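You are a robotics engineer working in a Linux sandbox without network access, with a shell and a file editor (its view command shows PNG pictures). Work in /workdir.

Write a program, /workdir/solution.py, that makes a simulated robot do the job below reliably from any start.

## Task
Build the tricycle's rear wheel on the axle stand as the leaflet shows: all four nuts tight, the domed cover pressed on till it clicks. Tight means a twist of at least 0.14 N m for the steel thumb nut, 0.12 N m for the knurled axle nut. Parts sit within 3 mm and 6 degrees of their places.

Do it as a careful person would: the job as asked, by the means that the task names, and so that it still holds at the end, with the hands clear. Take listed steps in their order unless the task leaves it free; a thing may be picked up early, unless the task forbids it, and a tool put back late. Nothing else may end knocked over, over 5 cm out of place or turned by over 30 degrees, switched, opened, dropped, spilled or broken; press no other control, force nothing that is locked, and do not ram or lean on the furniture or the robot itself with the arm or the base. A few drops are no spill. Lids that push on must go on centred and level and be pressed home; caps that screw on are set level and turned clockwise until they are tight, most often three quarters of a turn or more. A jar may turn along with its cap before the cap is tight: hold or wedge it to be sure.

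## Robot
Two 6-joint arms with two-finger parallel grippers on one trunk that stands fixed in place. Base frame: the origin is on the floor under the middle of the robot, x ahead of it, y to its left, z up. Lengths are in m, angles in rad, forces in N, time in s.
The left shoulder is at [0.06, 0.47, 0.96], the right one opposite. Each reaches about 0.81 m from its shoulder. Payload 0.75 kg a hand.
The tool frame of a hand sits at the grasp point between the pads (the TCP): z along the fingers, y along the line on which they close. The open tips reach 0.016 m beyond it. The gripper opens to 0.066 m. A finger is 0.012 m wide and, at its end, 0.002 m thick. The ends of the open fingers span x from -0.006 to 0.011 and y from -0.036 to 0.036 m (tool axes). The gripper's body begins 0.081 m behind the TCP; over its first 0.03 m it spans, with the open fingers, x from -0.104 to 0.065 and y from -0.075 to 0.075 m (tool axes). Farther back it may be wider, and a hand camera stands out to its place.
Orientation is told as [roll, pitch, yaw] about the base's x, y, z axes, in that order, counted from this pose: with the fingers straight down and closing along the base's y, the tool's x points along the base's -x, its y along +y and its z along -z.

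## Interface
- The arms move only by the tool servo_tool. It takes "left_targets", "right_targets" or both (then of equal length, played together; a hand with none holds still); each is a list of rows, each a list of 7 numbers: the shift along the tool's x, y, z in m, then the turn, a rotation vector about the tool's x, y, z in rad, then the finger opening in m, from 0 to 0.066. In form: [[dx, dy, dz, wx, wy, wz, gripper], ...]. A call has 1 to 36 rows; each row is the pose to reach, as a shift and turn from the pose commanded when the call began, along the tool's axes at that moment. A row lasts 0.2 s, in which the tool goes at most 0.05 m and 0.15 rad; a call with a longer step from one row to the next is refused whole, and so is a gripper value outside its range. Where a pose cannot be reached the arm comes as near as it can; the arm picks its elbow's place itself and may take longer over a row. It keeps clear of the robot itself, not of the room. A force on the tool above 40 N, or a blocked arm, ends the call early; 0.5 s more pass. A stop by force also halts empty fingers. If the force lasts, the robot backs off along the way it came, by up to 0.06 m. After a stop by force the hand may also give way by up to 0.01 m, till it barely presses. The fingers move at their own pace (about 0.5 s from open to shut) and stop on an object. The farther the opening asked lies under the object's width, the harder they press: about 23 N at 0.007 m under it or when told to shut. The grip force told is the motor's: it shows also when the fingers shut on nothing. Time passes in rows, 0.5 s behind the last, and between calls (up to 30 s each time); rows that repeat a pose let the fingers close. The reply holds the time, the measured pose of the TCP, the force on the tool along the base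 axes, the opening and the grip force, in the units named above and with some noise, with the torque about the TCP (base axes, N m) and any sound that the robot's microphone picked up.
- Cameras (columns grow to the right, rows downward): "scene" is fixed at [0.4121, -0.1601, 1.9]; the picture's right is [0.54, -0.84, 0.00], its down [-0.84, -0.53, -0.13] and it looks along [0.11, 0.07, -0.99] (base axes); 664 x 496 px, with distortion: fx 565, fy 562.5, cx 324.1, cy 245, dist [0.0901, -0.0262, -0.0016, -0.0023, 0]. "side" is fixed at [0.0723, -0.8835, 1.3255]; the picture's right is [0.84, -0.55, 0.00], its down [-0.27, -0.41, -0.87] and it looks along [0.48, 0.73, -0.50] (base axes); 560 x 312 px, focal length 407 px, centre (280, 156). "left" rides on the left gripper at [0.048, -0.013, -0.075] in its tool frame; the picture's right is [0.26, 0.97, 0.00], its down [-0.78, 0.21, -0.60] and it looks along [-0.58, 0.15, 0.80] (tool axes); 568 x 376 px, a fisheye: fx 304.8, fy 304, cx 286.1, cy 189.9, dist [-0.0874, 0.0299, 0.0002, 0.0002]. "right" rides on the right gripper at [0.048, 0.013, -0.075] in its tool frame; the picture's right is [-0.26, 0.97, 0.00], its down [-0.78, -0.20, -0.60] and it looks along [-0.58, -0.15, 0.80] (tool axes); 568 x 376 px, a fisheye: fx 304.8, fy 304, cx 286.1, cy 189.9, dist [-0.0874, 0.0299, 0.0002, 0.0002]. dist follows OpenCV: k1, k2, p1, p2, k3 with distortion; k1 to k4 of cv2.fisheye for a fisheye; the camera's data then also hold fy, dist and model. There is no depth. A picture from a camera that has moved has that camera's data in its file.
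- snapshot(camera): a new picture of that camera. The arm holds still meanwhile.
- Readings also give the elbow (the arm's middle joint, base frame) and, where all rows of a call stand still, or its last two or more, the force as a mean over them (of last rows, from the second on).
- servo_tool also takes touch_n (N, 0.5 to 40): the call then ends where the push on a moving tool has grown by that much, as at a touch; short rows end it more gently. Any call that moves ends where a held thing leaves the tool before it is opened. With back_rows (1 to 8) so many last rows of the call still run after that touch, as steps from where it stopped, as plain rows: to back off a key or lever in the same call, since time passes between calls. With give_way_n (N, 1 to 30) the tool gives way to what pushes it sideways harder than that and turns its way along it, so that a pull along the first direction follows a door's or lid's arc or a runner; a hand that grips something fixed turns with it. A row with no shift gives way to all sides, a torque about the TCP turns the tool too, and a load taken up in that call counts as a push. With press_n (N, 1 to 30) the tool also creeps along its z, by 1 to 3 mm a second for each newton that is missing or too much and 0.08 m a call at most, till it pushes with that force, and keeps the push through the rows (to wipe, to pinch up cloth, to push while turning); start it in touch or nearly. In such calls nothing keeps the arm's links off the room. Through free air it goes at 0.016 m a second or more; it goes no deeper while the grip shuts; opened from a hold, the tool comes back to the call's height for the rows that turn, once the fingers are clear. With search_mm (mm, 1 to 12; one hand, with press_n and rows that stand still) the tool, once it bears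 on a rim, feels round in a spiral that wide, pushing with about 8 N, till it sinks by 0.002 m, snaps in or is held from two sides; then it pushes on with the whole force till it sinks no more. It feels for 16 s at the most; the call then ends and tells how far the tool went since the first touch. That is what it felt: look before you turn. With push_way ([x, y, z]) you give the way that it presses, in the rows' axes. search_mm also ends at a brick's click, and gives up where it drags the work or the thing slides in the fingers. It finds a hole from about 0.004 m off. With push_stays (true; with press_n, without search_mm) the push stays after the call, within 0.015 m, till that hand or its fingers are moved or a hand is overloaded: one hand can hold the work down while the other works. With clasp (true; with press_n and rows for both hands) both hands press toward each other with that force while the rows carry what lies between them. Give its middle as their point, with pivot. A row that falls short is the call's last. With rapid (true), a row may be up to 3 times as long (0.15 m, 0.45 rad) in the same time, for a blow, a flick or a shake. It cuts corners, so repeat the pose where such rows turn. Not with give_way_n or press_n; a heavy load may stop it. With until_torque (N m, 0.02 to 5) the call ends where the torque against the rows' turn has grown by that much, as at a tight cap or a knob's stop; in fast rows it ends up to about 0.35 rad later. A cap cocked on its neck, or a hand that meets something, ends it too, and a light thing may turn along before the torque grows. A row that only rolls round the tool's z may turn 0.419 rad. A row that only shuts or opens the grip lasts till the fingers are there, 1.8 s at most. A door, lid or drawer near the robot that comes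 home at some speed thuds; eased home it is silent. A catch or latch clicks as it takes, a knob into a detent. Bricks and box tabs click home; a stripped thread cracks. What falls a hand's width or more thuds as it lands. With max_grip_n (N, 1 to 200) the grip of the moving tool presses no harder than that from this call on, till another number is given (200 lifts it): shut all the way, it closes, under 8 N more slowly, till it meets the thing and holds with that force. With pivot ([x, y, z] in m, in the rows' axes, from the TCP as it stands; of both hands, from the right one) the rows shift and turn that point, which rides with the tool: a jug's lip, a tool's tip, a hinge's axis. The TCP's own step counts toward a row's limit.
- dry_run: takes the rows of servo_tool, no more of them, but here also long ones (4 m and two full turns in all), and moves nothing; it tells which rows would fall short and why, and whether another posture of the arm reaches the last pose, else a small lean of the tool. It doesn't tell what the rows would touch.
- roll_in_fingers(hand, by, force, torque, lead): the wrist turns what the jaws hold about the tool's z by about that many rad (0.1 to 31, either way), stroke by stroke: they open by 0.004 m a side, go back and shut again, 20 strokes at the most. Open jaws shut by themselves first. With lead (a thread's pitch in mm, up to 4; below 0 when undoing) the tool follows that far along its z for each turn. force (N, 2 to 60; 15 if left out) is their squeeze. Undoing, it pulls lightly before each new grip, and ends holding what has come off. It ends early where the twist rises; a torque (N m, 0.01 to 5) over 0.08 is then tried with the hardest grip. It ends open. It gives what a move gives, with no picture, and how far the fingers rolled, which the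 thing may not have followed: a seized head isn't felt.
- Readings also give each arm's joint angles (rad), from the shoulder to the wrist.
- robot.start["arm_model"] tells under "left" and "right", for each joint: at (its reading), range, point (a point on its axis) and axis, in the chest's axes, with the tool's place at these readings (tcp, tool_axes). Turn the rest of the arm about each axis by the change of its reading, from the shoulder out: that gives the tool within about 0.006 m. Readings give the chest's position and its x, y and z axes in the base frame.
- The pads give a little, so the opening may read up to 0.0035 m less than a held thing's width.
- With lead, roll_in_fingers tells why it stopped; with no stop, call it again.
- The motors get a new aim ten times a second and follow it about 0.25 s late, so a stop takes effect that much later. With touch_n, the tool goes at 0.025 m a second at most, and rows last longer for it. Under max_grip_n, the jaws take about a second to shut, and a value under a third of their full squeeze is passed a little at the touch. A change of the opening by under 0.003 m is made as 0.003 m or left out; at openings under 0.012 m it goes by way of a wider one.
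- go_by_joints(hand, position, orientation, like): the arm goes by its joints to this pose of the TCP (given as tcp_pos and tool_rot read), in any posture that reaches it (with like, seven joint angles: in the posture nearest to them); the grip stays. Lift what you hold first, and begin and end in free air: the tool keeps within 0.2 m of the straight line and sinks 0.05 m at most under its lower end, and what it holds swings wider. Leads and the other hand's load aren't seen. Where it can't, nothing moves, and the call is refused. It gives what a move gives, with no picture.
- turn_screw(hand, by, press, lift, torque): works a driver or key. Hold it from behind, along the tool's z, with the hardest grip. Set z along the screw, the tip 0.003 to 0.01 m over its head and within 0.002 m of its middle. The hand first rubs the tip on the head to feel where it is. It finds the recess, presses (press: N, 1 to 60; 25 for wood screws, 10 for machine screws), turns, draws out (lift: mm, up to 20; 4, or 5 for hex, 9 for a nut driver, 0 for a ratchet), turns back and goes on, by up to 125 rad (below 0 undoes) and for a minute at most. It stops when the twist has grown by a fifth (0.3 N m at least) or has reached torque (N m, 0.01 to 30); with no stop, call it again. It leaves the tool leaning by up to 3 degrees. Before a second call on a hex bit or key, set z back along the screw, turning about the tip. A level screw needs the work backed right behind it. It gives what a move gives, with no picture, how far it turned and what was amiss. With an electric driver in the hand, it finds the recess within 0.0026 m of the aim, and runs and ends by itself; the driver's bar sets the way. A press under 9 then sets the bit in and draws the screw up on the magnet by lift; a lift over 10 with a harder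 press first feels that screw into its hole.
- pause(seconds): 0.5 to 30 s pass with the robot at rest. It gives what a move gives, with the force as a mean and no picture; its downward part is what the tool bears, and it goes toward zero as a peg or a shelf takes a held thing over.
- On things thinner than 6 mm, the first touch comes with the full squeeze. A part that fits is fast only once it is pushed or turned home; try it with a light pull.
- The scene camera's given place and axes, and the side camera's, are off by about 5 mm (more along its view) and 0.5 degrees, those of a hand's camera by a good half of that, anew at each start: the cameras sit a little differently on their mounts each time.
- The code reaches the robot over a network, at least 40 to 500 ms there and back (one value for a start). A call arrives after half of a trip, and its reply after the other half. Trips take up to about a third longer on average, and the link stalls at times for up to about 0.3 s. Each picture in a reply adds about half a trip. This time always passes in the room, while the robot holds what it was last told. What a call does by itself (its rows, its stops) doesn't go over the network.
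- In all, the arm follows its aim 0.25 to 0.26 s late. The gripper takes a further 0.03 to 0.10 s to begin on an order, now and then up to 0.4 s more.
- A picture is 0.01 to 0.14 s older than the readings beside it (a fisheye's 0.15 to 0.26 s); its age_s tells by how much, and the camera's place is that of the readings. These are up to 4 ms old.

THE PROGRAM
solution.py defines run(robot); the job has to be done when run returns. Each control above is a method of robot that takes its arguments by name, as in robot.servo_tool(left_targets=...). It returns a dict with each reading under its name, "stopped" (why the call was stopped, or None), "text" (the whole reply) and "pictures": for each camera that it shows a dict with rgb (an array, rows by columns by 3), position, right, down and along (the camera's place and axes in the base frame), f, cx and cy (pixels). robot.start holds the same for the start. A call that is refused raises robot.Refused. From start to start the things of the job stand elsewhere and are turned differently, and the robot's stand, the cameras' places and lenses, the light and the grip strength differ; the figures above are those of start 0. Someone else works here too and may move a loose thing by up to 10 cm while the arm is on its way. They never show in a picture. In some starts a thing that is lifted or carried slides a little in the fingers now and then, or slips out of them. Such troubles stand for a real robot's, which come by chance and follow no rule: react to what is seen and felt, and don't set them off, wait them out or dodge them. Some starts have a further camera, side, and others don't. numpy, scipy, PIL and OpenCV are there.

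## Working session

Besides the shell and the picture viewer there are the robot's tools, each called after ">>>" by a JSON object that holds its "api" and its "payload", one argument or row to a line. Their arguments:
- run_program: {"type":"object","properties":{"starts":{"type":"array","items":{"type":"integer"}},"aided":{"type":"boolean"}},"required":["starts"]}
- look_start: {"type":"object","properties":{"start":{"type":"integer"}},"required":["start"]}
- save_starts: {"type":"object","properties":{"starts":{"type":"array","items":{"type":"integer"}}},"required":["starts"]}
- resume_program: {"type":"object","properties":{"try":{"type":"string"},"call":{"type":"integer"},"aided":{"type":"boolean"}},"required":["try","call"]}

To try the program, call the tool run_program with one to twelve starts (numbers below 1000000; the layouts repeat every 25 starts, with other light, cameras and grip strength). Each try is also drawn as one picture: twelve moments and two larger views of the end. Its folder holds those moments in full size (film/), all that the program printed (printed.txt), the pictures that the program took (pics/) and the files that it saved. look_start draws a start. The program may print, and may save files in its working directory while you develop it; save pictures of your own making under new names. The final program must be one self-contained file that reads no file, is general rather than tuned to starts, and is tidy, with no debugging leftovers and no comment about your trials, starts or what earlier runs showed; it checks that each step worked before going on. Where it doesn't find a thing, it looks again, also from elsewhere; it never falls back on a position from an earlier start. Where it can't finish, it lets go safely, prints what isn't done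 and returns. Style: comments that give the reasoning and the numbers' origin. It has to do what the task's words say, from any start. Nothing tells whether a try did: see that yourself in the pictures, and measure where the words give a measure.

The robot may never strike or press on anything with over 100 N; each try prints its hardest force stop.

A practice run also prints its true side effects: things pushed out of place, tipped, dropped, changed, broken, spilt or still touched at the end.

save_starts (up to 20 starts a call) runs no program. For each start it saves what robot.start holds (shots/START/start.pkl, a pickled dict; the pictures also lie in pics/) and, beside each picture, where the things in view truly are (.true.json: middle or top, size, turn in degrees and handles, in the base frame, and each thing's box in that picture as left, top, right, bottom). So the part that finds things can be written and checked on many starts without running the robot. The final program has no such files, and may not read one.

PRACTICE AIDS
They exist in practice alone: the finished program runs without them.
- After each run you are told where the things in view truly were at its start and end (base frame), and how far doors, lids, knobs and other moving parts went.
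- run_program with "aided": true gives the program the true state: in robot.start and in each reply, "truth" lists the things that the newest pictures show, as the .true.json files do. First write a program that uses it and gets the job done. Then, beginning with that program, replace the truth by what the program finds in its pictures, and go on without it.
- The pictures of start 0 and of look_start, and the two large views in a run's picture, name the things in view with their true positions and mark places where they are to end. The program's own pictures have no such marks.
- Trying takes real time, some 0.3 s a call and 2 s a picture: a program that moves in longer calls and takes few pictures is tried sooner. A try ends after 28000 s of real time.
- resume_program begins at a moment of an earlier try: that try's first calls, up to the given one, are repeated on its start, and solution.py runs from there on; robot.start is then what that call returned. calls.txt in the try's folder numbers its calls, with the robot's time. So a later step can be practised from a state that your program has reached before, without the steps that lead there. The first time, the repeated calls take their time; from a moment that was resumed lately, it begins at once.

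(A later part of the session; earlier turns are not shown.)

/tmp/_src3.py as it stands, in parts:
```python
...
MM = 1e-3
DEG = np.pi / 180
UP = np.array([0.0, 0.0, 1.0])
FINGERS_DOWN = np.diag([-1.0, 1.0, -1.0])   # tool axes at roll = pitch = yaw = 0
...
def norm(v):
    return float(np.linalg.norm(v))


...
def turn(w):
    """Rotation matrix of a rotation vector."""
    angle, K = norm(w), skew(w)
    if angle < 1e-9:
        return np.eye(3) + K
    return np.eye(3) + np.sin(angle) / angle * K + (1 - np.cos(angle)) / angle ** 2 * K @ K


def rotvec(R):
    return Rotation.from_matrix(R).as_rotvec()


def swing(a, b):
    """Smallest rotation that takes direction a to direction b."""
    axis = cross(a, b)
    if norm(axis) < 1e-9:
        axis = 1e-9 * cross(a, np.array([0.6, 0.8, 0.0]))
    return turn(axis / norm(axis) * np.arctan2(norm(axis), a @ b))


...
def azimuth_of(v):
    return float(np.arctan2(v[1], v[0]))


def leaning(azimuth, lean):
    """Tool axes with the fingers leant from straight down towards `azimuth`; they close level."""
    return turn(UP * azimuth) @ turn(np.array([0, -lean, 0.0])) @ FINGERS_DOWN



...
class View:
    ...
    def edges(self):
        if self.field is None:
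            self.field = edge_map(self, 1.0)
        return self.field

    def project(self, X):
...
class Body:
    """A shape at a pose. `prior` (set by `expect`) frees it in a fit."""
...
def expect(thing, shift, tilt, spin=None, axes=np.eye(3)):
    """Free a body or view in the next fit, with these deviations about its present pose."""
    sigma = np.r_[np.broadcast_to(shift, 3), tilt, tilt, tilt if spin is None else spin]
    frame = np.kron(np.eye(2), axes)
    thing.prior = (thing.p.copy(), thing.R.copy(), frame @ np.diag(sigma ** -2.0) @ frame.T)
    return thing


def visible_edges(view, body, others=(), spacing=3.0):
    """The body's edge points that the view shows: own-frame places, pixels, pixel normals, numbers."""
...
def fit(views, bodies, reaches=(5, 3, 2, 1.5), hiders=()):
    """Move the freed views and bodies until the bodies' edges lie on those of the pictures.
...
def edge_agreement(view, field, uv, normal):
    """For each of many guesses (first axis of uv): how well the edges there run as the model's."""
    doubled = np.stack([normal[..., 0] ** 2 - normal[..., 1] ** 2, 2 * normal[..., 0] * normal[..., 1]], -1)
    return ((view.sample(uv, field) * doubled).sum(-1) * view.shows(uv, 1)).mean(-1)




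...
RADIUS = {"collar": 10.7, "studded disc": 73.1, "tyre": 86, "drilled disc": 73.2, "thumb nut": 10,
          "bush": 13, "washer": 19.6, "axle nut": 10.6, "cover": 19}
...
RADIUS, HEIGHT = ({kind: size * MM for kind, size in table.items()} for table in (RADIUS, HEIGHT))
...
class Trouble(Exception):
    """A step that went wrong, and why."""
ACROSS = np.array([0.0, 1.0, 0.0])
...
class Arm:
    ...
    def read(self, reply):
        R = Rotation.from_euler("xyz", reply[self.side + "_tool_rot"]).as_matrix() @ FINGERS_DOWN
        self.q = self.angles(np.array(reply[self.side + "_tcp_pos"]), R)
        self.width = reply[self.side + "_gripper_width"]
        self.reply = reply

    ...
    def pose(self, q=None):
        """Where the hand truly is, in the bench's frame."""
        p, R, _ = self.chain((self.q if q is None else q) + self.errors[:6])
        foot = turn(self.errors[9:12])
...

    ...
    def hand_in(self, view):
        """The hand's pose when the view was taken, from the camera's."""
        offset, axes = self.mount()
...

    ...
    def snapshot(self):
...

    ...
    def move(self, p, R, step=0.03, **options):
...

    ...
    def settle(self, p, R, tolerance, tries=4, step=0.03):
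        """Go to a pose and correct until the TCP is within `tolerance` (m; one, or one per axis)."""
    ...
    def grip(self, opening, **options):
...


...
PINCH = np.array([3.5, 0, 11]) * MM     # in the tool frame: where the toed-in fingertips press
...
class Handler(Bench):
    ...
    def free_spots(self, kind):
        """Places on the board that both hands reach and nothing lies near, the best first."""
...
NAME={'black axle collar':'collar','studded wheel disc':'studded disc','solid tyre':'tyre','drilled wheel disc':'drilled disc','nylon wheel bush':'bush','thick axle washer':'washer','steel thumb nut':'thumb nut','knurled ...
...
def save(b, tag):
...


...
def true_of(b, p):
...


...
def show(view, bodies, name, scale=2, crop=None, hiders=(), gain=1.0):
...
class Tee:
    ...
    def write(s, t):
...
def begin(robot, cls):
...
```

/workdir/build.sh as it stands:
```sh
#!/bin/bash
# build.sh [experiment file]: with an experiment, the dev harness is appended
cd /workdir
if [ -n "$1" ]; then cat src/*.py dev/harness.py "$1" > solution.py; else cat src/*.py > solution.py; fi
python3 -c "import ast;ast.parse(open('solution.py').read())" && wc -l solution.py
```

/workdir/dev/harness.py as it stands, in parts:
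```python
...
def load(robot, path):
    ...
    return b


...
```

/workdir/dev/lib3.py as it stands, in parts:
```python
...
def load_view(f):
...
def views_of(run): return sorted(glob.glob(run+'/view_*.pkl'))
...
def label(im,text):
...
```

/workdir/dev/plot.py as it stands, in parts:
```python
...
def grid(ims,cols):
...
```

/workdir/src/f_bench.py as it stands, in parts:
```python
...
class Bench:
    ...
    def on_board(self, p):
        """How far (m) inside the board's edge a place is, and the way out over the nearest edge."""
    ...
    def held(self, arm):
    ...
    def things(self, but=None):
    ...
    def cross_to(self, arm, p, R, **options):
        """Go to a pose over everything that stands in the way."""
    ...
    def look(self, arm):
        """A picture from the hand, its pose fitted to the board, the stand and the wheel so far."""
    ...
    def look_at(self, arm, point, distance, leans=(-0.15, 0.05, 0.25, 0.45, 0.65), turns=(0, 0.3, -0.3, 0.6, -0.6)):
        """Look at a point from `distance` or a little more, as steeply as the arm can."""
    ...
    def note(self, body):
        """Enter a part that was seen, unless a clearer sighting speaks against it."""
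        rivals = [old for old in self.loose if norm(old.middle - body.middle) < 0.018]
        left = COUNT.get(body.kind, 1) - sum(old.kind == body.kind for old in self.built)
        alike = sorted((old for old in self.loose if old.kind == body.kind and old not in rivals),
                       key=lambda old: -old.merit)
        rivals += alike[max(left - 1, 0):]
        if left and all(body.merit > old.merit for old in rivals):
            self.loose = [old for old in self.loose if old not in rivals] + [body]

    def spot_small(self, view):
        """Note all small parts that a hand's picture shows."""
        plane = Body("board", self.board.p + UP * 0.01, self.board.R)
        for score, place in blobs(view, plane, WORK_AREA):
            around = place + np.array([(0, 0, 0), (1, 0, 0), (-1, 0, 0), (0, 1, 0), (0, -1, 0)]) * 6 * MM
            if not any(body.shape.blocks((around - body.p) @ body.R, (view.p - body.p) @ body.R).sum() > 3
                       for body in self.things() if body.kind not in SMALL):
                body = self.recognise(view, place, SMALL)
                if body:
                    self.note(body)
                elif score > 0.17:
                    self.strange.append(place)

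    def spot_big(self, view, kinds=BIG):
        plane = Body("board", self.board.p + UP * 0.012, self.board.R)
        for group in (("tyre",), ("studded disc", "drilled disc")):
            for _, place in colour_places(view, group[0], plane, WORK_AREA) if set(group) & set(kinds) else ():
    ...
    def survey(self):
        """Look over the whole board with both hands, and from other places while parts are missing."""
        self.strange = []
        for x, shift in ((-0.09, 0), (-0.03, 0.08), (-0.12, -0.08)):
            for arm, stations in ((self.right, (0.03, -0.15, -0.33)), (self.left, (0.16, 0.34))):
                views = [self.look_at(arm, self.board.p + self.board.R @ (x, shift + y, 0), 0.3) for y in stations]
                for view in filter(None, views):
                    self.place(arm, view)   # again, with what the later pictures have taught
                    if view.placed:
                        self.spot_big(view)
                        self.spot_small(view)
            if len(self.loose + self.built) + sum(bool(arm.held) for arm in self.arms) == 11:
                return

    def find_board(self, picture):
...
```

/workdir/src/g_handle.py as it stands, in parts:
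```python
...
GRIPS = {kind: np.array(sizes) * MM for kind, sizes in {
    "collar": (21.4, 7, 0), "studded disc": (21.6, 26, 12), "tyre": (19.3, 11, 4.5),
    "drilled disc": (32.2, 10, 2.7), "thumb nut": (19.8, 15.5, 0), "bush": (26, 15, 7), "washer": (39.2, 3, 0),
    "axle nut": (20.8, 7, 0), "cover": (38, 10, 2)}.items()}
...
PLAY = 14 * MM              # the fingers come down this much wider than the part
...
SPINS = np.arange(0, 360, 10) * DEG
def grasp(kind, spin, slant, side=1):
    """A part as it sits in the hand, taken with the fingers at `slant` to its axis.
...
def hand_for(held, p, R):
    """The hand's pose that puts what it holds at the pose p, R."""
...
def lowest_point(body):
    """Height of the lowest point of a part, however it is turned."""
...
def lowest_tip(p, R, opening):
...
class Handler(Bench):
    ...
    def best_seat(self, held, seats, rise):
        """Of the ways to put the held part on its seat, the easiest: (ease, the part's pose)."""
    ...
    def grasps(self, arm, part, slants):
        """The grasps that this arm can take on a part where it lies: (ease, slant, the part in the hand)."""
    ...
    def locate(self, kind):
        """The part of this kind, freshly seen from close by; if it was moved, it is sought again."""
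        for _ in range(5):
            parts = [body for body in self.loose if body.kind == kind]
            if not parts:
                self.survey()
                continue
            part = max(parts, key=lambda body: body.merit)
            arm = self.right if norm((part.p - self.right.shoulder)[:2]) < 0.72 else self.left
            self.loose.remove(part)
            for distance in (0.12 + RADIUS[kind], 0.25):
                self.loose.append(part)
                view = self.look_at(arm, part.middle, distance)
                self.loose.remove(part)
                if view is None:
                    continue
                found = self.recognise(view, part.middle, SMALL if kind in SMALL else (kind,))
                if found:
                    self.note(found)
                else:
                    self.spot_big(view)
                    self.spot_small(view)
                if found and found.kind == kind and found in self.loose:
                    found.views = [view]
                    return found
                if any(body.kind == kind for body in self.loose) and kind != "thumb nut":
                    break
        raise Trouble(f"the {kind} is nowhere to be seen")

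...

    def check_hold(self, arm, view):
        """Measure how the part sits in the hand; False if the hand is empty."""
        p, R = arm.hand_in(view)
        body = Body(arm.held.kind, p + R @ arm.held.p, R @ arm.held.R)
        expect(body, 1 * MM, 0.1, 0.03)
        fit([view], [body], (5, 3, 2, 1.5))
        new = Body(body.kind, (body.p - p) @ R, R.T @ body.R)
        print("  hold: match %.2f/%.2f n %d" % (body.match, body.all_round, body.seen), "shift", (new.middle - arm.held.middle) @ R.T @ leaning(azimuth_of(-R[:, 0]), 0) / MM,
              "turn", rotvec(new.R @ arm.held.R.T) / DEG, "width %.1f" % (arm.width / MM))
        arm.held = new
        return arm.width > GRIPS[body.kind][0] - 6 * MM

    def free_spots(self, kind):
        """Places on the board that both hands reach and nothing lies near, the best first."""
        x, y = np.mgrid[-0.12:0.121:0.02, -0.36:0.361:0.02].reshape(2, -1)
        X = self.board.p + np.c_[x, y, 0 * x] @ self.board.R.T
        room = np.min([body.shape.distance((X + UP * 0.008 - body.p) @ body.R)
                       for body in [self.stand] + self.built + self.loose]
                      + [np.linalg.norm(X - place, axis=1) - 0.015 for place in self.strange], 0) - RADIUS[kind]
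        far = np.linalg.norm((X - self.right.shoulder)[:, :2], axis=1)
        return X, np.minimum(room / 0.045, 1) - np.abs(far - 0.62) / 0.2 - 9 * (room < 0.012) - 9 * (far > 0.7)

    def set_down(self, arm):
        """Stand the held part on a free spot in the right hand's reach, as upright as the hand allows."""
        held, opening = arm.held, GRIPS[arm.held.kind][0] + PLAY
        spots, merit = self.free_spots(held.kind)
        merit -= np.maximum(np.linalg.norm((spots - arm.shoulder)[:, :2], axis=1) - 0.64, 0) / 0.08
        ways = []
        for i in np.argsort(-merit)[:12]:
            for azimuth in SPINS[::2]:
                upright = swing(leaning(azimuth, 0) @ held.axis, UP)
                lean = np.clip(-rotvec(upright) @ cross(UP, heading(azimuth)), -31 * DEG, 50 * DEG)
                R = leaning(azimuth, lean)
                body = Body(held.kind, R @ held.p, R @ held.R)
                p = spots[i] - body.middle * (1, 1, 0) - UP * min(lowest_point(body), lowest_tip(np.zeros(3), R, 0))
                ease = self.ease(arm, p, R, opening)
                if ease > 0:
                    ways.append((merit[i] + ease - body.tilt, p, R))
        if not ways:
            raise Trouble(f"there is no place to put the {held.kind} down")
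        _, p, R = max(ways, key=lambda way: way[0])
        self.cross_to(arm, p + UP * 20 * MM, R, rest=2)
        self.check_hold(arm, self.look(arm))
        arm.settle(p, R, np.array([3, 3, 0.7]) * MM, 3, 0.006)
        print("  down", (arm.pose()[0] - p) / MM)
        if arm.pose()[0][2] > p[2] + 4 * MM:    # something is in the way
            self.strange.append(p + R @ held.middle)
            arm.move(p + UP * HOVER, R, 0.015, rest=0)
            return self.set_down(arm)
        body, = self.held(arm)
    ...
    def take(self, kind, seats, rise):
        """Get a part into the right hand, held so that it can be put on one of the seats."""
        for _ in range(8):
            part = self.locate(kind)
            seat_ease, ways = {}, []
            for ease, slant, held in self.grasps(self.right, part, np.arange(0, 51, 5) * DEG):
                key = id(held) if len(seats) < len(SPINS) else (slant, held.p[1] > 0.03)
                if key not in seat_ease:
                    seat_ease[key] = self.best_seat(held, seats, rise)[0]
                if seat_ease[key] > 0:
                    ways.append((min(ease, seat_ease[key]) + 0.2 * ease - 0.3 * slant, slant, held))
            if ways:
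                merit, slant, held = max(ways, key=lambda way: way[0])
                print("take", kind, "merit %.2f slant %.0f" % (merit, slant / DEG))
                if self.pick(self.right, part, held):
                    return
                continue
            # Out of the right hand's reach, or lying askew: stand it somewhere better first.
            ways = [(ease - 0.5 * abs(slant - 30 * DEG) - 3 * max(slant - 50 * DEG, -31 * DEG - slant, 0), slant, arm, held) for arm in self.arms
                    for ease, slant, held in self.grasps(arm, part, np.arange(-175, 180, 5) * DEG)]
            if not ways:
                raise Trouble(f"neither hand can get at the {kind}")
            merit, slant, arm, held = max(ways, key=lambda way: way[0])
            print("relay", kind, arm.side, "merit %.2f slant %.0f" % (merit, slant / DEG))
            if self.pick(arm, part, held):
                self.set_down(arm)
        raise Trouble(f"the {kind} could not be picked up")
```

View /workdir/tmp/p.png

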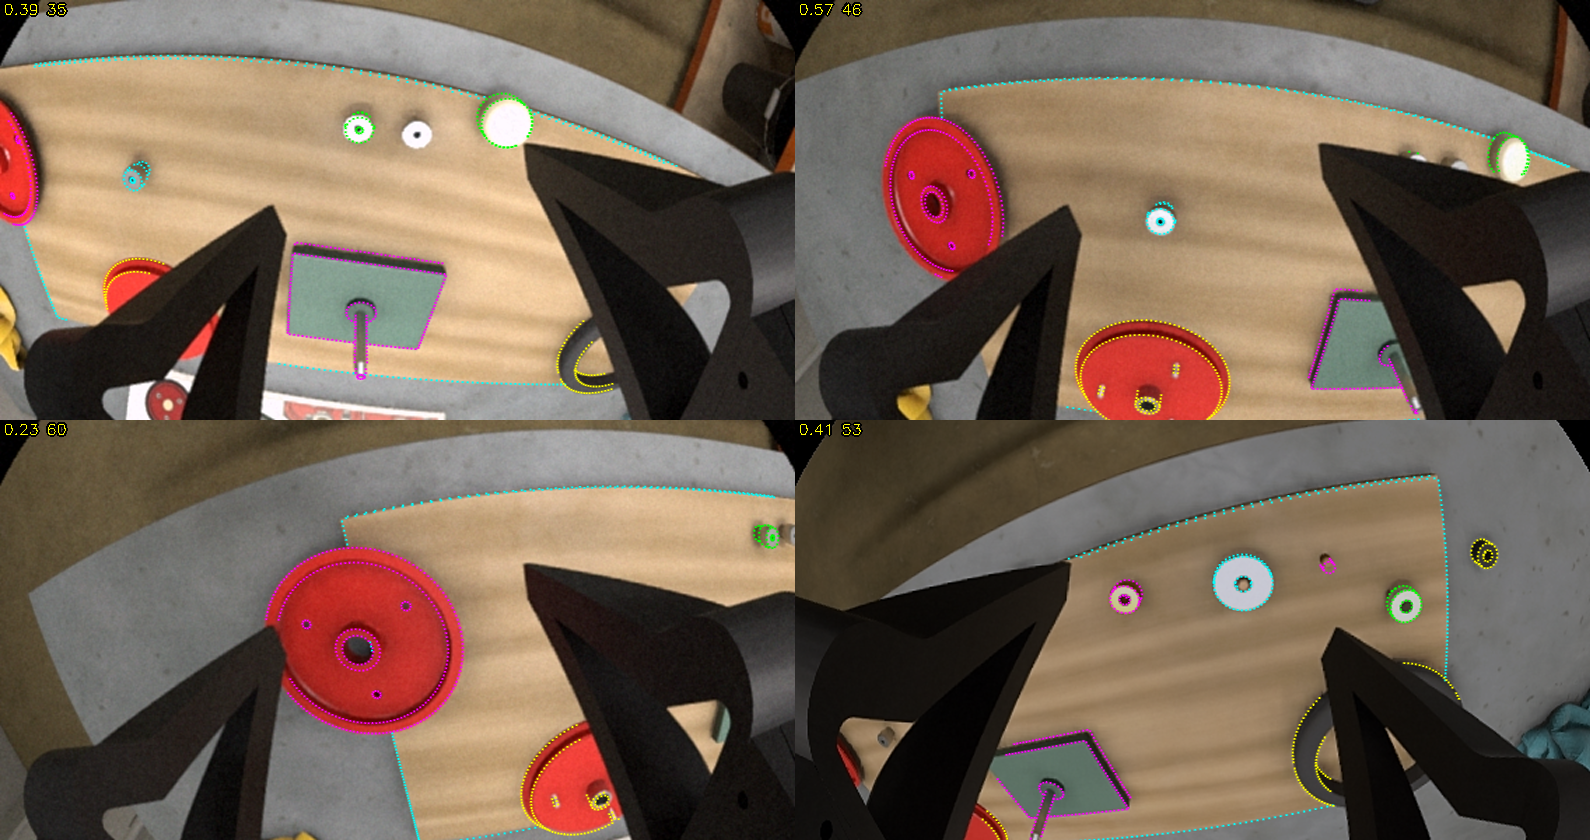

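```bash
cd /workdir; python3 - <<'EOF'
s=open('src/f_bench.py').read()
s=s.replace("""        if left and all(body.merit > old.merit for old in rivals):
            self.loose = [old for old in self.loose if old not in rivals] + [body]
""","""        if left and all(body.merit > old.merit for old in rivals):
            self.loose = [old for old in self.loose if old not in rivals] + [body]
            self.strange += [old.middle for old in rivals]
        else:
            self.strange.append(body.middle)

    def doubtful(self):
        \"\"\"The places where something showed that no known part accounts for.\"\"\"
        self.strange = [place for i, place in enumerate(self.strange)
                        if all(norm((place - other)[:2]) > 0.02 for other in self.strange[:i])
                        and all(norm((place - body.middle)[:2]) > RADIUS[body.kind] + 0.008 for body in self.loose)]
        return self.strange

    def missing(self):
        return 11 - len(self.loose + self.built) - sum(bool(arm.held) for arm in self.arms)

    def nearer_arm(self, place):
        return self.right if norm((place - self.right.shoulder)[:2]) < 0.72 else self.left
""")
s=s.replace("""            if len(self.loose + self.built) + sum(bool(arm.held) for arm in self.arms) == 11:
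                return
""","""            for place in sorted(self.doubtful(), key=lambda place: -self.on_board(place)[0])[:4]:
                view = self.missing() and self.look_at(self.nearer_arm(place), place, 0.15)
                if view and view.placed:
                    self.spot_small(view)
            if not self.missing():
                return
""")
open('src/f_bench.py','w').write(s)
s=open('src/g_handle.py').read()
s=s.replace("arm = self.right if norm((part.p - self.right.shoulder)[:2]) < 0.72 else self.left","arm = self.nearer_arm(part.p)")
s=s.replace("for place in self.strange], 0)","for place in self.doubtful()], 0)")
open('src/g_handle.py','w').write(s)
EOF
cat > src/h_job.py <<'EOF'


# ------------------------------------------------------------ building the wheel

AXLE_TOP = 92.8 * MM


class Job(Handler):

    def over_axle(self, kind, height, spins=SPINS):
        return [Body(kind, self.axle + UP * height, turn(UP * spin)) for spin in spins]

    def line_up(self, seat, rise):
        """Bring the held part over its seat, checking by eye."""
        arm = self.right
        p, R = hand_for(arm.held, seat.p + UP * (rise + 12 * MM), seat.R)
        self.cross_to(arm, p, R, rest=2)
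        for gap in (8, 5, 3):
            self.check_hold(arm, self.look(arm))
            seat.R = swing((arm.pose()[1] @ arm.held.R)[:, 2], UP) @ arm.pose()[1] @ arm.held.R
            p, R = hand_for(arm.held, seat.p + UP * (rise + gap * MM), seat.R)
            arm.settle(p, R, np.array([0.6, 0.6, 1.5]) * MM, 2)
            self.tell(seat, "lined")

    def tell(self, seat, tag):
        arm = self.right
        body, = self.held(arm)
        F = leaning(azimuth_of(-arm.pose()[1][:, 0]), 0) @ FINGERS_DOWN
        r = arm.reply
        print("  [%d] %s" % (self.robot.n, tag), (body.p - seat.p) @ F / MM, "tilt", rotvec(swing(UP, body.axis)) @ F / DEG,
              "F", np.array(r.get("right_mean force", r["right_ft_force"])) @ F, "T", np.array(r["right_torque"]) @ F * 100, "w %.1f" % (arm.width / MM))

    def sink(self, seat, height, step):
        arm = self.right
        p, R = hand_for(arm.held, seat.p + UP * height, seat.R)
        arm.move(p, R, step, free=False)
        self.tell(seat, "sink %.0f" % (height / MM))
        return arm.pose()[0][2] - p[2]
EOF
cat > exp/e3.py <<'EOF'

def snap(b, tag):
    """scene picture, for the truth"""
    b.robot.snapshot(camera='scene')
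    for t in b.robot.last_truth:
        if t['name'] in NAME and norm(np.array(t['centre'][:2]) - true_of(b, b.axle)[:2]) < 0.09:
            print('  truth', tag, t['name'], (np.array(t['centre']) - true_of(b, b.axle)) * 1e3, {k: v for k, v in t.items() if k not in ('name', 'centre', 'size', 'box')})

def go(robot):
    b = begin(robot, Job)
    seats = b.over_axle('collar', 22.6 * MM)
    rise = AXLE_TOP - 22.6 * MM
    b.take('collar', seats, rise + 12 * MM)
    save(b, 'collar_held')
    arm = b.right
    seat = b.best_seat(arm.held, seats, rise + 12 * MM)[1]
    b.line_up(seat, rise)
    save(b, 'collar_over')
    for h in [rise - x * MM for x in (0, 3, 6, 10, 14, 18, 24, 32, 42, 52, 62, 67, 70, 72)]:
        lag = b.sink(seat, h, 0.003)
        if h in (rise - 6 * MM, rise - 24 * MM): b.look(arm)
        if lag > 6 * MM: break
    b.check_hold(arm, b.look(arm))
    arm.grip(arm.width + 9 * MM)
    b.built.append(seat); arm.held = None
    p, R = arm.pose()
    arm.move(p + UP * 0.08, R, 0.02)
    b.look(arm)
    snap(b, 'end')
    save(b, 'collar_done')
EOF
./build.sh exp/e3.py
```

```text
1575 solution.py
```

>>> {"api": "run_program", "payload": {
  "starts": [0],
  "aided": true
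}}

```text
start 0: the program ran to its end; ended at 52 s after 24 calls; force stops 0; side effects: wheel collar is still touched; picture: runs/010_start0/film.png
truly, at the start (base frame, m): black axle collar middle [0.509, 0.331, 0.746], turned 153.0 degrees; studded wheel disc middle [0.706, -0.311, 0.765], turned 179.0 degrees; solid tyre middle [0.671, 0.221, 0.76], turned -178.0 degrees; drilled wheel disc middle [0.532, -0.495, 0.756], turned -87.0 degrees; nylon wheel bush middle [0.531, 0.243, 0.758], turned -22.0 degrees; thick axle washer middle [0.49, 0.13, 0.759], turned -90.0 degrees; steel thumb nut middle [0.476, -0.13, 0.759], turned -173.0 degrees; steel thumb nut middle [0.473, -0.091, 0.759], turned -1.0 degrees; steel thumb nut middle [0.536, -0.304, 0.759], turned 66.0 degrees; knurled axle nut middle [0.479, 0.049, 0.755], turned 79.0 degrees; domed axle cover middle [0.452, -0.031, 0.759], turned 21.0 degrees
truly, at the end (base frame, m): black axle collar middle [0.508, 0.331, 0.775], turned 154.0 degrees; studded wheel disc middle [0.706, -0.311, 0.765], turned 179.0 degrees; solid tyre middle [0.671, 0.221, 0.76], turned -178.0 degrees; drilled wheel disc middle [0.532, -0.495, 0.756], turned -87.0 degrees; nylon wheel bush middle [0.531, 0.243, 0.758], turned -22.0 degrees; thick axle washer middle [0.49, 0.13, 0.759], turned -90.0 degrees; steel thumb nut middle [0.476, -0.13, 0.759], turned -173.0 degrees; steel thumb nut middle [0.473, -0.091, 0.759], turned -1.0 degrees; steel thumb nut middle [0.536, -0.304, 0.759], turned 66.0 degrees; knurled axle nut middle [0.479, 0.049, 0.755], turned 79.0 degrees; domed axle cover middle [0.452, -0.031, 0.759], turned 21.0 degrees; teal painting t-shirt middle [0.801, 0.487, 0.771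], its own corners (two of the hem, then the upper outer ends) [[0.767, 0.474, 0.747], [0.794, 0.471, 0.741], [0.859, 0.402, 0.741], [0.773, 0.589, 0.741]], the middle of its top edge [0.845, 0.505, 0.742], 21% lying open; wheel board middle [0.6, -0.1, 0.752], turned -90.0 degrees
! crashed <run_path>.Trouble: there is no place to put the collar down
```

```bash
cd /workdir; cat runs/010_start0/out.txt; cat > tmp/v7.py <<'EOF'
import sys; sys.path.insert(0,'dev')
from lib3 import *
v,b=load_view(views_of('runs/010_start0')[-1])
spots,merit=b.free_spots('collar'); arm=b.left
print(arm.held.p*1e3, arm.held.axis, b.board.R)
merit -= np.maximum(np.linalg.norm((spots - arm.shoulder)[:, :2], axis=1) - 0.64, 0) / 0.08
for i in np.argsort(-merit)[:12]: print(spots[i]*1e3, merit[i], norm((spots[i]-arm.shoulder)[:2]))
EOF
python3 tmp/v7.py
```

```text
   collar err [-2.7  0.2  0.2] tilt 0/0 m 0.94
   bush err [-2.2  0.6 -0.3] tilt 0/0 m 0.83
   MISSING thumb nut [0.473, -0.091, 0.759] 0
   cover err [-1.9  1.7  0.3] tilt 0/0 m 0.78
== state survey at call 14, t=33, cpu=15
relay collar left merit 0.78 slant 5
pick collar moved [-0.3  0.   0.8] match 0.65 tilt 0.0
  at [ 0.6 -0.3  0.2] [-0.1  0.3  0.1]
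  width 20.4 of 21.4 23.2 [ 1.1 -0.6  1.4]
  hold: match 0.26/0.23 n 108 shift [ 1.1 -0.1  0.4] turn [-0.5  3.7 -0. ] width 20.4
Traceback (most recent call last):
  File "solution.py", line 1526, in run
    go(robot)
    ~~^^^^^^^
  File "solution.py", line 1558, in go
    b.take('collar', seats, rise + 12 * MM)
    ~~~~~~^^^^^^^^^^^^^^^^^^^^^^^^^^^^^^^^^
  File "solution.py", line 1364, in take
    self.set_down(arm)
    ~~~~~~~~~~~~~^^^^^
  File "solution.py", line 1323, in set_down
    raise Trouble(f"there is no place to put the {held.kind} down")
<run_path>.Trouble: there is no place to put the collar down
! crashed <run_path>.Trouble: there is no place to put the collar down
end: calls 24 t=51 cpu=16
[ 3.4  0.  17.9] [-0.1 -0.  -1. ] [[ 1. -0.  0.]
 [ 0.  1.  0.]
 [-0. -0.  1.]]
[510.6   4.8 756.5] 0.7020268058187134 0.6474865247240413
[530.5  24.9 756.5] 0.5919255850922156 0.647499706464929
[530.4  44.9 756.5] 0.5402300457892921 0.6338413877536361
[510.7 -15.2 756.5] 0.5301465996425558 0.6620723259145713
[490.6   4.7 756.5] 0.5215886895867665 0.6338144558808593
[510.5  24.8 756.5] 0.42326493917634445 0.6331965213553394
[510.8 -35.2 756.5] 0.4188209953697891 0.6769348046781493
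[490.7 -15.3 756.5] 0.3280868635202836 0.6487077381427351
[530.6   4.9 756.5] 0.25522031745337576 0.6614807895282244
[470.6   4.6 756.5] 0.2324416968939947 0.6204858816023797
[510.4  44.8 756.5] 0.16958886714497007 0.6192227948111964
[490.5  24.7 756.5] 0.16419906694276926 0.619209011110817
```

```bash
cd /workdir; cat > tmp/hv.py <<'EOF'
import sys; sys.path.insert(0,'dev')
from lib3 import *
# hv.py run first last [cols] [gain] [half]: zoom on the fingertips, raw and with overlay
run=sys.argv[1]; a,z=int(sys.argv[2]),int(sys.argv[3]); cols=int(sys.argv[4]) if len(sys.argv)>4 else 4
gain=float(sys.argv[5]) if len(sys.argv)>5 else 1.2; h=int(sys.argv[6]) if len(sys.argv)>6 else 65
ims=[]
for f in views_of(run):
    n=int(os.path.basename(f)[5:-4])
    if not a<=n<=z: continue
    v,b=load_view(f)
    arm=min(b.arms,key=lambda a:norm(a.pose()[0]-v.p)); p,R=arm.hand_in(v)
    u=v.project(p+R@PINCH); crop=(u[0]-h,u[1]-h*0.8,u[0]+h,u[1]+h*1.2); sc=390/(2*h)
    ims.append(label(show(v,[],None,sc,crop,gain=gain),'%d m%.2f n%d %s'%(n,v.match,v.seen,v.placed)))
    ims.append(show(v,[b.board]+b.things(),None,sc,crop,gain=gain))
cv2.imwrite('tmp/p.png',grid(ims,cols))
EOF
python3 tmp/hv.py runs/010_start0 15 30 4 2.0
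```

```text
(no output)
```

View /workdir/tmp/p.png

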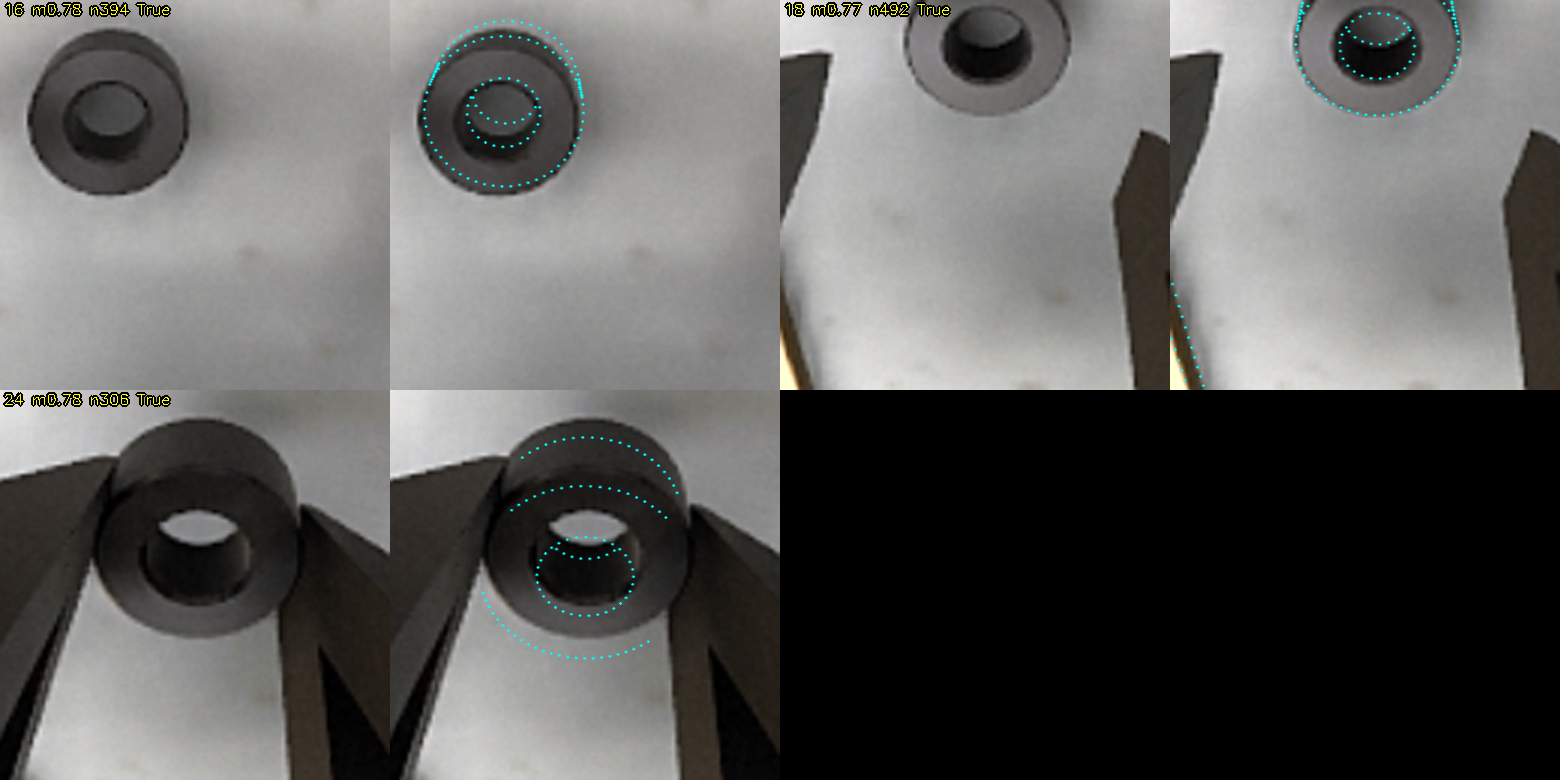

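```bash
cd /workdir; python3 - <<'EOF'
s=open('src/g_handle.py').read()
a=s.index("    def check_hold"); z=s.index("    def free_spots")
s=s[:a]+'''    def check_hold(self, arm, view):
        """Measure how the part sits in the hand, where it may have slid or swung; False if it is gone."""
        p, R = arm.hand_in(view)
        held, best = arm.held, (-np.inf,)
        x, z = np.mgrid[-7:7.1:0.7, -7:7.1:1.0].reshape(2, -1) * MM
        shifts = np.c_[x, 0 * x, z] @ R.T
        for pivot in (0, -0.1, 0.1, -0.2, 0.2):
            swung = turn(ACROSS * pivot)
            body = Body(held.kind, p + R @ (PINCH + swung @ (held.p - PINCH)), R @ swung @ held.R)
            local, _, normal, _ = visible_edges(view, body, spacing=5)
            if len(local):
                score = edge_agreement(view, view.edges(), view.project(body.p + local @ body.R.T + shifts[:, None]), normal)
                score -= 5 * np.hypot(x, z) + 0.2 * abs(pivot)
                best = max(best, (score.max(), body.p + shifts[score.argmax()], body.R), key=lambda trial: trial[0])
        body = expect(Body(held.kind, p + R @ held.p, R @ held.R), 1.5 * MM, 0.1, 0.03)
        if len(best) > 1:
            body.p, body.R = best[1:]
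        fit([view], [body], (3, 2, 1.5))
        new = Body(body.kind, (body.p - p) @ R, R.T @ body.R)
        print("  hold: match %.2f/%.2f n %d" % (body.match, body.all_round, body.seen), "shift", (new.middle - arm.held.middle) @ R.T @ leaning(azimuth_of(-R[:, 0]), 0) @ FINGERS_DOWN / MM,
              "turn", rotvec(new.R @ arm.held.R.T) / DEG, "width %.1f" % (arm.width / MM))
        if body.match > 0.4:
            arm.held = new
        return arm.width > GRIPS[body.kind][0] - 6 * MM

'''+s[z:]
a=s.index("    def set_down"); z=s.index("        self.cross_to(arm, p + UP * 20 * MM")
s=s[:a]+'''    def way_down(self, arm, held):
        """The best way to stand a held part on a free spot, as upright as the hand allows: merit, pose."""
        opening = GRIPS[held.kind][0] + PLAY
        spots, merit = self.free_spots(held.kind)
        merit -= np.maximum(np.linalg.norm((spots - arm.shoulder)[:, :2], axis=1) - 0.62, 0) / 0.1
        best = (-np.inf, None, None)
        upright = -rotvec(swing(FINGERS_DOWN @ held.axis, UP))[1]
        for lean in np.clip(upright + np.array([0, 8, -8]) * DEG, -31 * DEG, 50 * DEG):
            for i, azimuth in itertools.product(np.argsort(-merit)[:10], SPINS[::2]):
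                R = leaning(azimuth, lean)
                body = Body(held.kind, R @ held.p, R @ held.R)
                if merit[i] + 1 - 2 * body.tilt > best[0]:
                    p = spots[i] - body.middle * (1, 1, 0) - UP * min(lowest_point(body), lowest_tip(np.zeros(3), R, 0))
                    ease = self.ease(arm, p, R, opening)
                    if ease > 0 and merit[i] + ease - 2 * body.tilt > best[0]:
                        best = (merit[i] + ease - 2 * body.tilt, p, R)
        return best

    def set_down(self, arm):
        held, opening = arm.held, GRIPS[arm.held.kind][0] + PLAY
        _, p, R = self.way_down(arm, held)
        if p is None:
            raise Trouble(f"there is no place to put the {held.kind} down")
'''+s[z:]
a=s.index("            ways = [(ease - 0.5 * abs(slant"); z=s.index("            if not ways:\n                raise Trouble(f\"neither")
s=s[:a]+'''            ways = []
            for arm in self.arms:
                best = {}
                for ease, slant, held in self.grasps(arm, part, np.arange(-170, 181, 10) * DEG):
                    best[slant] = max(best.get(slant, (0, None)), (ease, held), key=lambda way: way[0])
                ways += [(ease + self.way_down(arm, held)[0], slant, arm, held) for slant, (ease, held) in best.items()]
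'''+s[z:]
s=s.replace("""        p, R = arm.pose()
        arm.held = Body(part.kind, (seen.p - p) @ R, R.T @ seen.R)
        arm.held.p -= ACROSS * ((arm.held.p + arm.held.axis * GRIPS[part.kind][1])[1] if part.kind != "tyre" else 0)
        arm.grip(0)
        print("  width %.1f of %.1f" % (arm.width / MM, width / MM), arm.reply[arm.side + "_gripper_force"], (arm.pose()[0] - p) / MM)
""","""        p0 = arm.pose()[0]
        arm.grip(0)
        p, R = arm.pose()
        arm.held = Body(part.kind, (seen.p - p) @ R, R.T @ seen.R)
        arm.held.p -= ACROSS * ((arm.held.p + arm.held.axis * GRIPS[part.kind][1])[1] if part.kind != "tyre" else 0)
        print("  width %.1f of %.1f" % (arm.width / MM, width / MM), arm.reply[arm.side + "_gripper_force"], (p - p0) / MM)
""")
open('src/g_handle.py','w').write(s)
EOF
cat > tmp/v7.py <<'EOF'
import sys; sys.path.insert(0,'dev')
from lib3 import *
v,b=load_view(views_of('runs/010_start0')[-1])
arm=b.left; b.check_hold(arm,v)
for sl in (0,10,20,30,40):
    t=time.time(); m,p,R=b.way_down(arm,grasp('collar',0,sl*DEG)); print(sl,m,p,time.time()-t)
EOF
python3 tmp/v7.py; ./build.sh exp/e3.py
```

```text
  hold: match 0.56/0.48 n 115 shift [-1.4 -0.  -1.9] turn [-0.  -0.6  0. ] width 20.4
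0 -inf None 0.0853414535522461
10 0.3426297249512166 [0.5 0.  0.8] 0.09457063674926758
20 0.7587939629209333 [0.5 0.  0.8] 0.12197256088256836
30 1.0205697164140115 [0.5 0.  0.8] 0.10691428184509277
40 0.9628130233219578 [0.5 0.  0.8] 0.11423397064208984
1597 solution.py
```

>>> {"api": "run_program", "payload": {
  "starts": [0],
  "aided": true
}}

```text
start 0: the program ran to its end; ended at 143 s after 82 calls; force stops 0; side effects: none; picture: runs/011_start0/film.png
truly, at the start (base frame, m): black axle collar middle [0.509, 0.331, 0.746], turned 153.0 degrees; studded wheel disc middle [0.706, -0.311, 0.765], turned 179.0 degrees; solid tyre middle [0.671, 0.221, 0.76], turned -178.0 degrees; drilled wheel disc middle [0.532, -0.495, 0.756], turned -87.0 degrees; nylon wheel bush middle [0.531, 0.243, 0.758], turned -22.0 degrees; thick axle washer middle [0.49, 0.13, 0.759], turned -90.0 degrees; steel thumb nut middle [0.476, -0.13, 0.759], turned -173.0 degrees; steel thumb nut middle [0.473, -0.091, 0.759], turned -1.0 degrees; steel thumb nut middle [0.536, -0.304, 0.759], turned 66.0 degrees; knurled axle nut middle [0.479, 0.049, 0.755], turned 79.0 degrees; domed axle cover middle [0.452, -0.031, 0.759], turned 21.0 degrees
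truly, at the end (base frame, m): black axle collar middle [0.64, -0.1, 0.779], turned 174.0 degrees; studded wheel disc middle [0.706, -0.311, 0.765], turned 179.0 degrees; solid tyre middle [0.671, 0.221, 0.76], turned -178.0 degrees; drilled wheel disc middle [0.532, -0.495, 0.756], turned -87.0 degrees; nylon wheel bush middle [0.531, 0.243, 0.758], turned -22.0 degrees; thick axle washer middle [0.49, 0.13, 0.759], turned -90.0 degrees; steel thumb nut middle [0.476, -0.13, 0.759], turned -173.0 degrees; steel thumb nut middle [0.473, -0.091, 0.759], turned -1.0 degrees; steel thumb nut middle [0.536, -0.304, 0.759], turned 66.0 degrees; knurled axle nut middle [0.479, 0.049, 0.755], turned 79.0 degrees; domed axle cover middle [0.452, -0.031, 0.759], turned 21.0 degrees; axle stand middle [0.64, -0.1, 0.795], turned -90.0 degrees; wheel board middle [0.6, -0.1, 0.752], turned -90.0 degrees; wheel leaflet middle [0.926, -0.171, 0.873], turned -93.0 degrees
```

```bash
cd /workdir; cat runs/011_start0/out.txt
```

```text
   collar err [-2.7 -0.   0.2] tilt 0/0 m 0.95
   bush err [-2.2  0.6 -0.3] tilt 0/0 m 0.83
   cover err [-1.9  2.1  0.3] tilt 0/0 m 0.80
== state survey at call 19, t=48, cpu=18
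relay collar left merit 1.71 slant 30
pick collar moved [-0.1  1.1  0.1] match 0.52 tilt 0.0
  at [-0.3  0.2 -0.4] [-0.2 -0.1  0.2]
  width 21.1 of 21.4 23.0 [-0.6  1.1 -0.6]
  hold: match 0.75/0.73 n 104 shift [ 0.5 -0.  -0.9] turn [-0.4 -0.7  0.3] width 21.1
  hold: match 0.77/0.73 n 104 shift [-0.2  0.  -0. ] turn [ 0.1 -0.2 -0.1] width 21.1
  down [1.1 0.7 1. ]
take collar merit -0.08 slant 45
pick collar moved [-0.2 -0.1  0. ] match 0.90 tilt 0.3
  at [-1.2  0.2 -0.6] [-0.1  0.  -0.5]
  width 20.6 of 21.4 23.0 [ 0. -0.  0.]
  hold: match 0.75/0.70 n 95 shift [ 0.8 -0.4  0.4] turn [-0.4 -1.9  0.3] width 20.6
== state collar_held at call 51, t=105, cpu=21
  hold: match 0.71/0.67 n 97 shift [-0.  0.  0.] turn [-0.4  0.1  0.3] width 20.6
  [55] lined [ 1.   1.  77.9] tilt [ 0.3 -0.2  0. ] F [-5.3  0.4  0.7] T [ 1.6 -2.7 -3. ] w 20.6
  hold: match 0.73/0.70 n 97 shift [-0.  -0.1  0. ] turn [-0.1  0.1  0.1] width 20.6
  [58] lined [-0.3  0.4 75.3] tilt [0.3 0.  0. ] F [ 1.2 -0.5  1.3] T [-2.   6.9 -3. ] w 20.6
  hold: match 0.73/0.69 n 98 shift [ 0.1  0.  -0.1] turn [ 0.1 -0.  -0.1] width 20.6
  [61] lined [-0.2  1.  72.2] tilt [ 0.4 -0.1 -0. ] F [ 0.9 -0.1  1.8] T [-3.6  0.4  0. ] w 20.6
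== state collar_over at call 61, t=117, cpu=22
  [62] sink 70 [-0.   1.7 68.1] tilt [0.  0.2 0. ] F [-2.   0.1 -0.3] T [ 0.9  7.2 -1. ] w 20.6
  [63] sink 67 [ 0.5  1.4 66.4] tilt [ 0.1 -0.1 -0. ] F [0.5 0.6 0.4] T [ 2.7 10.8 -3. ] w 20.6
  [64] sink 64 [ 0.7  0.8 64.6] tilt [-0.  -0.5  0. ] F [0.2 0.7 1.8] T [0.1 7.8 0. ] w 20.6
  [66] sink 60 [-0.6  0.3 61. ] tilt [-0.4 -0.1  0. ] F [-3.6  0.5  1.9] T [ 1.3 -9.1 -1. ] w 20.6
  [67] sink 56 [-0.4  0.  54.2] tilt [-0.1 -0.1 -0. ] F [-5.9  1.5  0.9] T [-2.2 -8.7  1. ] w 20.6
  [68] sink 52 [-0.   0.8 52. ] tilt [ 0.4 -0.2  0. ] F [-2.1  1.4  2.6] T [-3.  10.4  1. ] w 20.6
  [69] sink 46 [-0.3  0.2 45.1] tilt [0.1 0.2 0. ] F [-4.2  2.   1.9] T [ 4.4  6.7 -6. ] w 20.6
  [71] sink 38 [ 0.3  0.2 41.5] tilt [ 0.1 -0.2 -0. ] F [-4.4  0.8  4.1] T [-0.5 14.9 -2. ] w 20.6
  [72] sink 28 [-0.2  0.6 26.6] tilt [0.4 0.2 0. ] F [-4.3  0.8  1.7] T [ 4.8 10.3 -4. ] w 20.6
  [73] sink 18 [ 0.1  0.2 17.2] tilt [-0.2  0.   0. ] F [-3.9  1.   2.1] T [1.6 7.9 4. ] w 20.6
  [74] sink 8 [-0.   0.9  6.7] tilt [-0.   0.1  0. ] F [-4.5  1.   1.8] T [ 4.3  9.5 -1. ] w 20.6
  [75] sink 3 [-0.4  0.9  2.2] tilt [0.5 0.2 0. ] F [-3.4  0.8  2.7] T [3.3 2.4 2. ] w 20.6
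  [76] sink 0 [0.1 0.1 2.1] tilt [0. 0. 0.] F [-6.8  1.4  5.3] T [ 3.7  7.4 10. ] w 20.6
  [77] sink -2 [0.4 0.3 2. ] tilt [ 0.1 -0.1  0. ] F [-7.1  1.1  5.6] T [5.7 8.3 2. ] w 20.6
  hold: match 0.50/0.40 n 105 shift [ 0.8 -0.2 -3.6] turn [-0.5  9.   0.3] width 20.6
  truth end black axle collar [ 0.   0.  30.3] {'yaw': 174.0, 'tilt': 0, 'foot_top_z': [0.773, 0.785]}
  truth end axle stand [ 0.   0.  46.3] {'yaw': -90.0, 'tilt': 0, 'foot_top_z': [0.749, 0.842]}
  truth end wheel board [-40.    0.    3.3] {'yaw': -90.0, 'tilt': 0, 'foot_top_z': [0.74, 0.765]}
== state collar_done at call 82, t=142, cpu=22
end: calls 82 t=142 cpu=22
```

```bash
cd /workdir; cat > src/h_job.py <<'EOF'


# ------------------------------------------------------------ building the wheel

AXLE_TOP = 92.8 * MM


class Job(Handler):

    def over_axle(self, kind, height, spins=SPINS):
        return [Body(kind, self.axle + UP * height, turn(UP * spin)) for spin in spins]

    def line_up(self, seat, rise, over):
        """Bring the held part over its seat, checking by eye."""
        arm = self.right
        self.cross_to(arm, *hand_for(arm.held, seat.p + UP * over, seat.R), rest=2)
        for gap in (7, 3):
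            self.check_hold(arm, self.look(arm))
            p, R = hand_for(arm.held, seat.p + UP * (rise + gap * MM), seat.R)
            arm.settle(p, R, np.array([0.8, 0.8, 2]) * MM, 2, 0.008)
            self.tell(seat, "lined")

    def tell(self, seat, tag):
        arm = self.right
        body, = self.held(arm)
        F = leaning(azimuth_of(-arm.pose()[1][:, 0]), 0) @ FINGERS_DOWN
        r = arm.reply
        print("  [%d] %s" % (self.robot.n, tag), (body.p - seat.p) @ F / MM, "tilt", rotvec(body.R @ seat.R.T) @ F / DEG,
              "F", np.array(r.get("right_mean force", r["right_ft_force"])) @ F, "T", np.array(r["right_torque"]) @ F * 100, "w %.1f" % (arm.width / MM))

    def sink(self, seat, height, step):
        arm = self.right
        p, R = hand_for(arm.held, seat.p + UP * height, seat.R)
        arm.move(p, R, step, free=False, rest=2)
        self.tell(seat, "sink %.0f" % (height / MM))
        return arm.pose()[0][2] - p[2]

    def let_go(self, seat, rise):
        arm = self.right
        p, R = arm.pose()
        arm.grip(GRIPS[seat.kind][0] + 10 * MM)
        self.built.append(seat)
        arm.held = None
        arm.move(p + UP * rise, R, 0.015, rest=2)
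EOF
cat > dev/extra.py <<'EOF'


def snap(b, tag):
    """scene picture, for the truth"""
    b.robot.snapshot(camera='scene')
    tru(b, tag)

def tru(b, tag):
    for t in b.robot.last_truth:
        if NAME.get(t['name']) not in (None, 'stand', 'board') and norm(np.array(t['centre'][:2]) - true_of(b, b.axle)[:2]) < 0.09:
            print('  truth', tag, NAME[t['name']], (np.array(t['centre']) - true_of(b, b.axle)) * 1e3, 'yaw', t['yaw'], 'tilt', t['tilt'], np.array(t['foot_top_z']) * 1e3 - 748.7)
EOF
cat dev/extra.py >> dev/harness.py; rm dev/extra.py
cat > exp/e4.py <<'EOF'

def go(robot):
    b = load(robot, '/workdir/runs/011_start0/state_collar_done.pkl')
    arm = b.right
    b.built[0].p[2] += 1.8 * MM
    toward = azimuth_of(arm.shoulder - b.axle)
    seats = b.over_axle('studded disc', 36.4 * MM, [toward + a * DEG + s * DEG for a in (0, 120, 240) for s in (-10, 0, 10)])
    rise = AXLE_TOP - 36.4 * MM
    b.take('studded disc', seats, rise + 14 * MM)
    save(b, 'sd_held')
    seat = b.best_seat(arm.held, seats, rise + 14 * MM)[1]
    b.line_up(seat, rise, rise + 14 * MM)
    for h in [rise - x * MM for x in (10, 25, 45)] + [3 * MM, -3 * MM]:
        lag = b.sink(seat, h, 0.004)
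        if lag > 8 * MM: break
    b.check_hold(arm, b.look(arm)); tru(b, 'held')
    b.let_go(seat, 0.07)
    b.look(arm)
    snap(b, 'end')
    save(b, 'sd_done')
EOF
./build.sh exp/e4.py
```

```text
1604 solution.py
```

>>> {"api": "resume_program", "payload": {
  "try": "011_start0",
  "call": 82,
  "aided": true
}}

```text
start 0: the program ran to its end; ended at 183 s after 26 calls; force stops 0; side effects: none; picture: runs/012_start0/film.png
truly, at the start (base frame, m): black axle collar middle [0.509, 0.331, 0.746], turned 153.0 degrees; studded wheel disc middle [0.706, -0.311, 0.765], turned 179.0 degrees; solid tyre middle [0.671, 0.221, 0.76], turned -178.0 degrees; drilled wheel disc middle [0.532, -0.495, 0.756], turned -87.0 degrees; nylon wheel bush middle [0.531, 0.243, 0.758], turned -22.0 degrees; thick axle washer middle [0.49, 0.13, 0.759], turned -90.0 degrees; steel thumb nut middle [0.476, -0.13, 0.759], turned -173.0 degrees; steel thumb nut middle [0.473, -0.091, 0.759], turned -1.0 degrees; steel thumb nut middle [0.536, -0.304, 0.759], turned 66.0 degrees; knurled axle nut middle [0.479, 0.049, 0.755], turned 79.0 degrees; domed axle cover middle [0.452, -0.031, 0.759], turned 21.0 degrees
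truly, at the end (base frame, m): black axle collar middle [0.64, -0.1, 0.779], turned 174.0 degrees; studded wheel disc middle [0.64, -0.1, 0.801], turned 132.0 degrees; solid tyre middle [0.671, 0.221, 0.76], turned -178.0 degrees; drilled wheel disc middle [0.532, -0.495, 0.756], turned -87.0 degrees; nylon wheel bush middle [0.531, 0.243, 0.758], turned -22.0 degrees; thick axle washer middle [0.49, 0.13, 0.759], turned -90.0 degrees; steel thumb nut middle [0.476, -0.13, 0.759], turned -173.0 degrees; steel thumb nut middle [0.473, -0.091, 0.759], turned -1.0 degrees; steel thumb nut middle [0.536, -0.304, 0.759], turned 66.0 degrees; knurled axle nut middle [0.479, 0.049, 0.755], turned 79.0 degrees; domed axle cover middle [0.452, -0.031, 0.759], turned 21.0 degrees; axle stand middle [0.64, -0.1, 0.795], turned -90.0 degrees; wheel board middle [0.6, -0.1, 0.752], turned -90.0 degrees; wheel leaflet middle [0.926, -0.171, 0.873], turned -93.0 degrees
```

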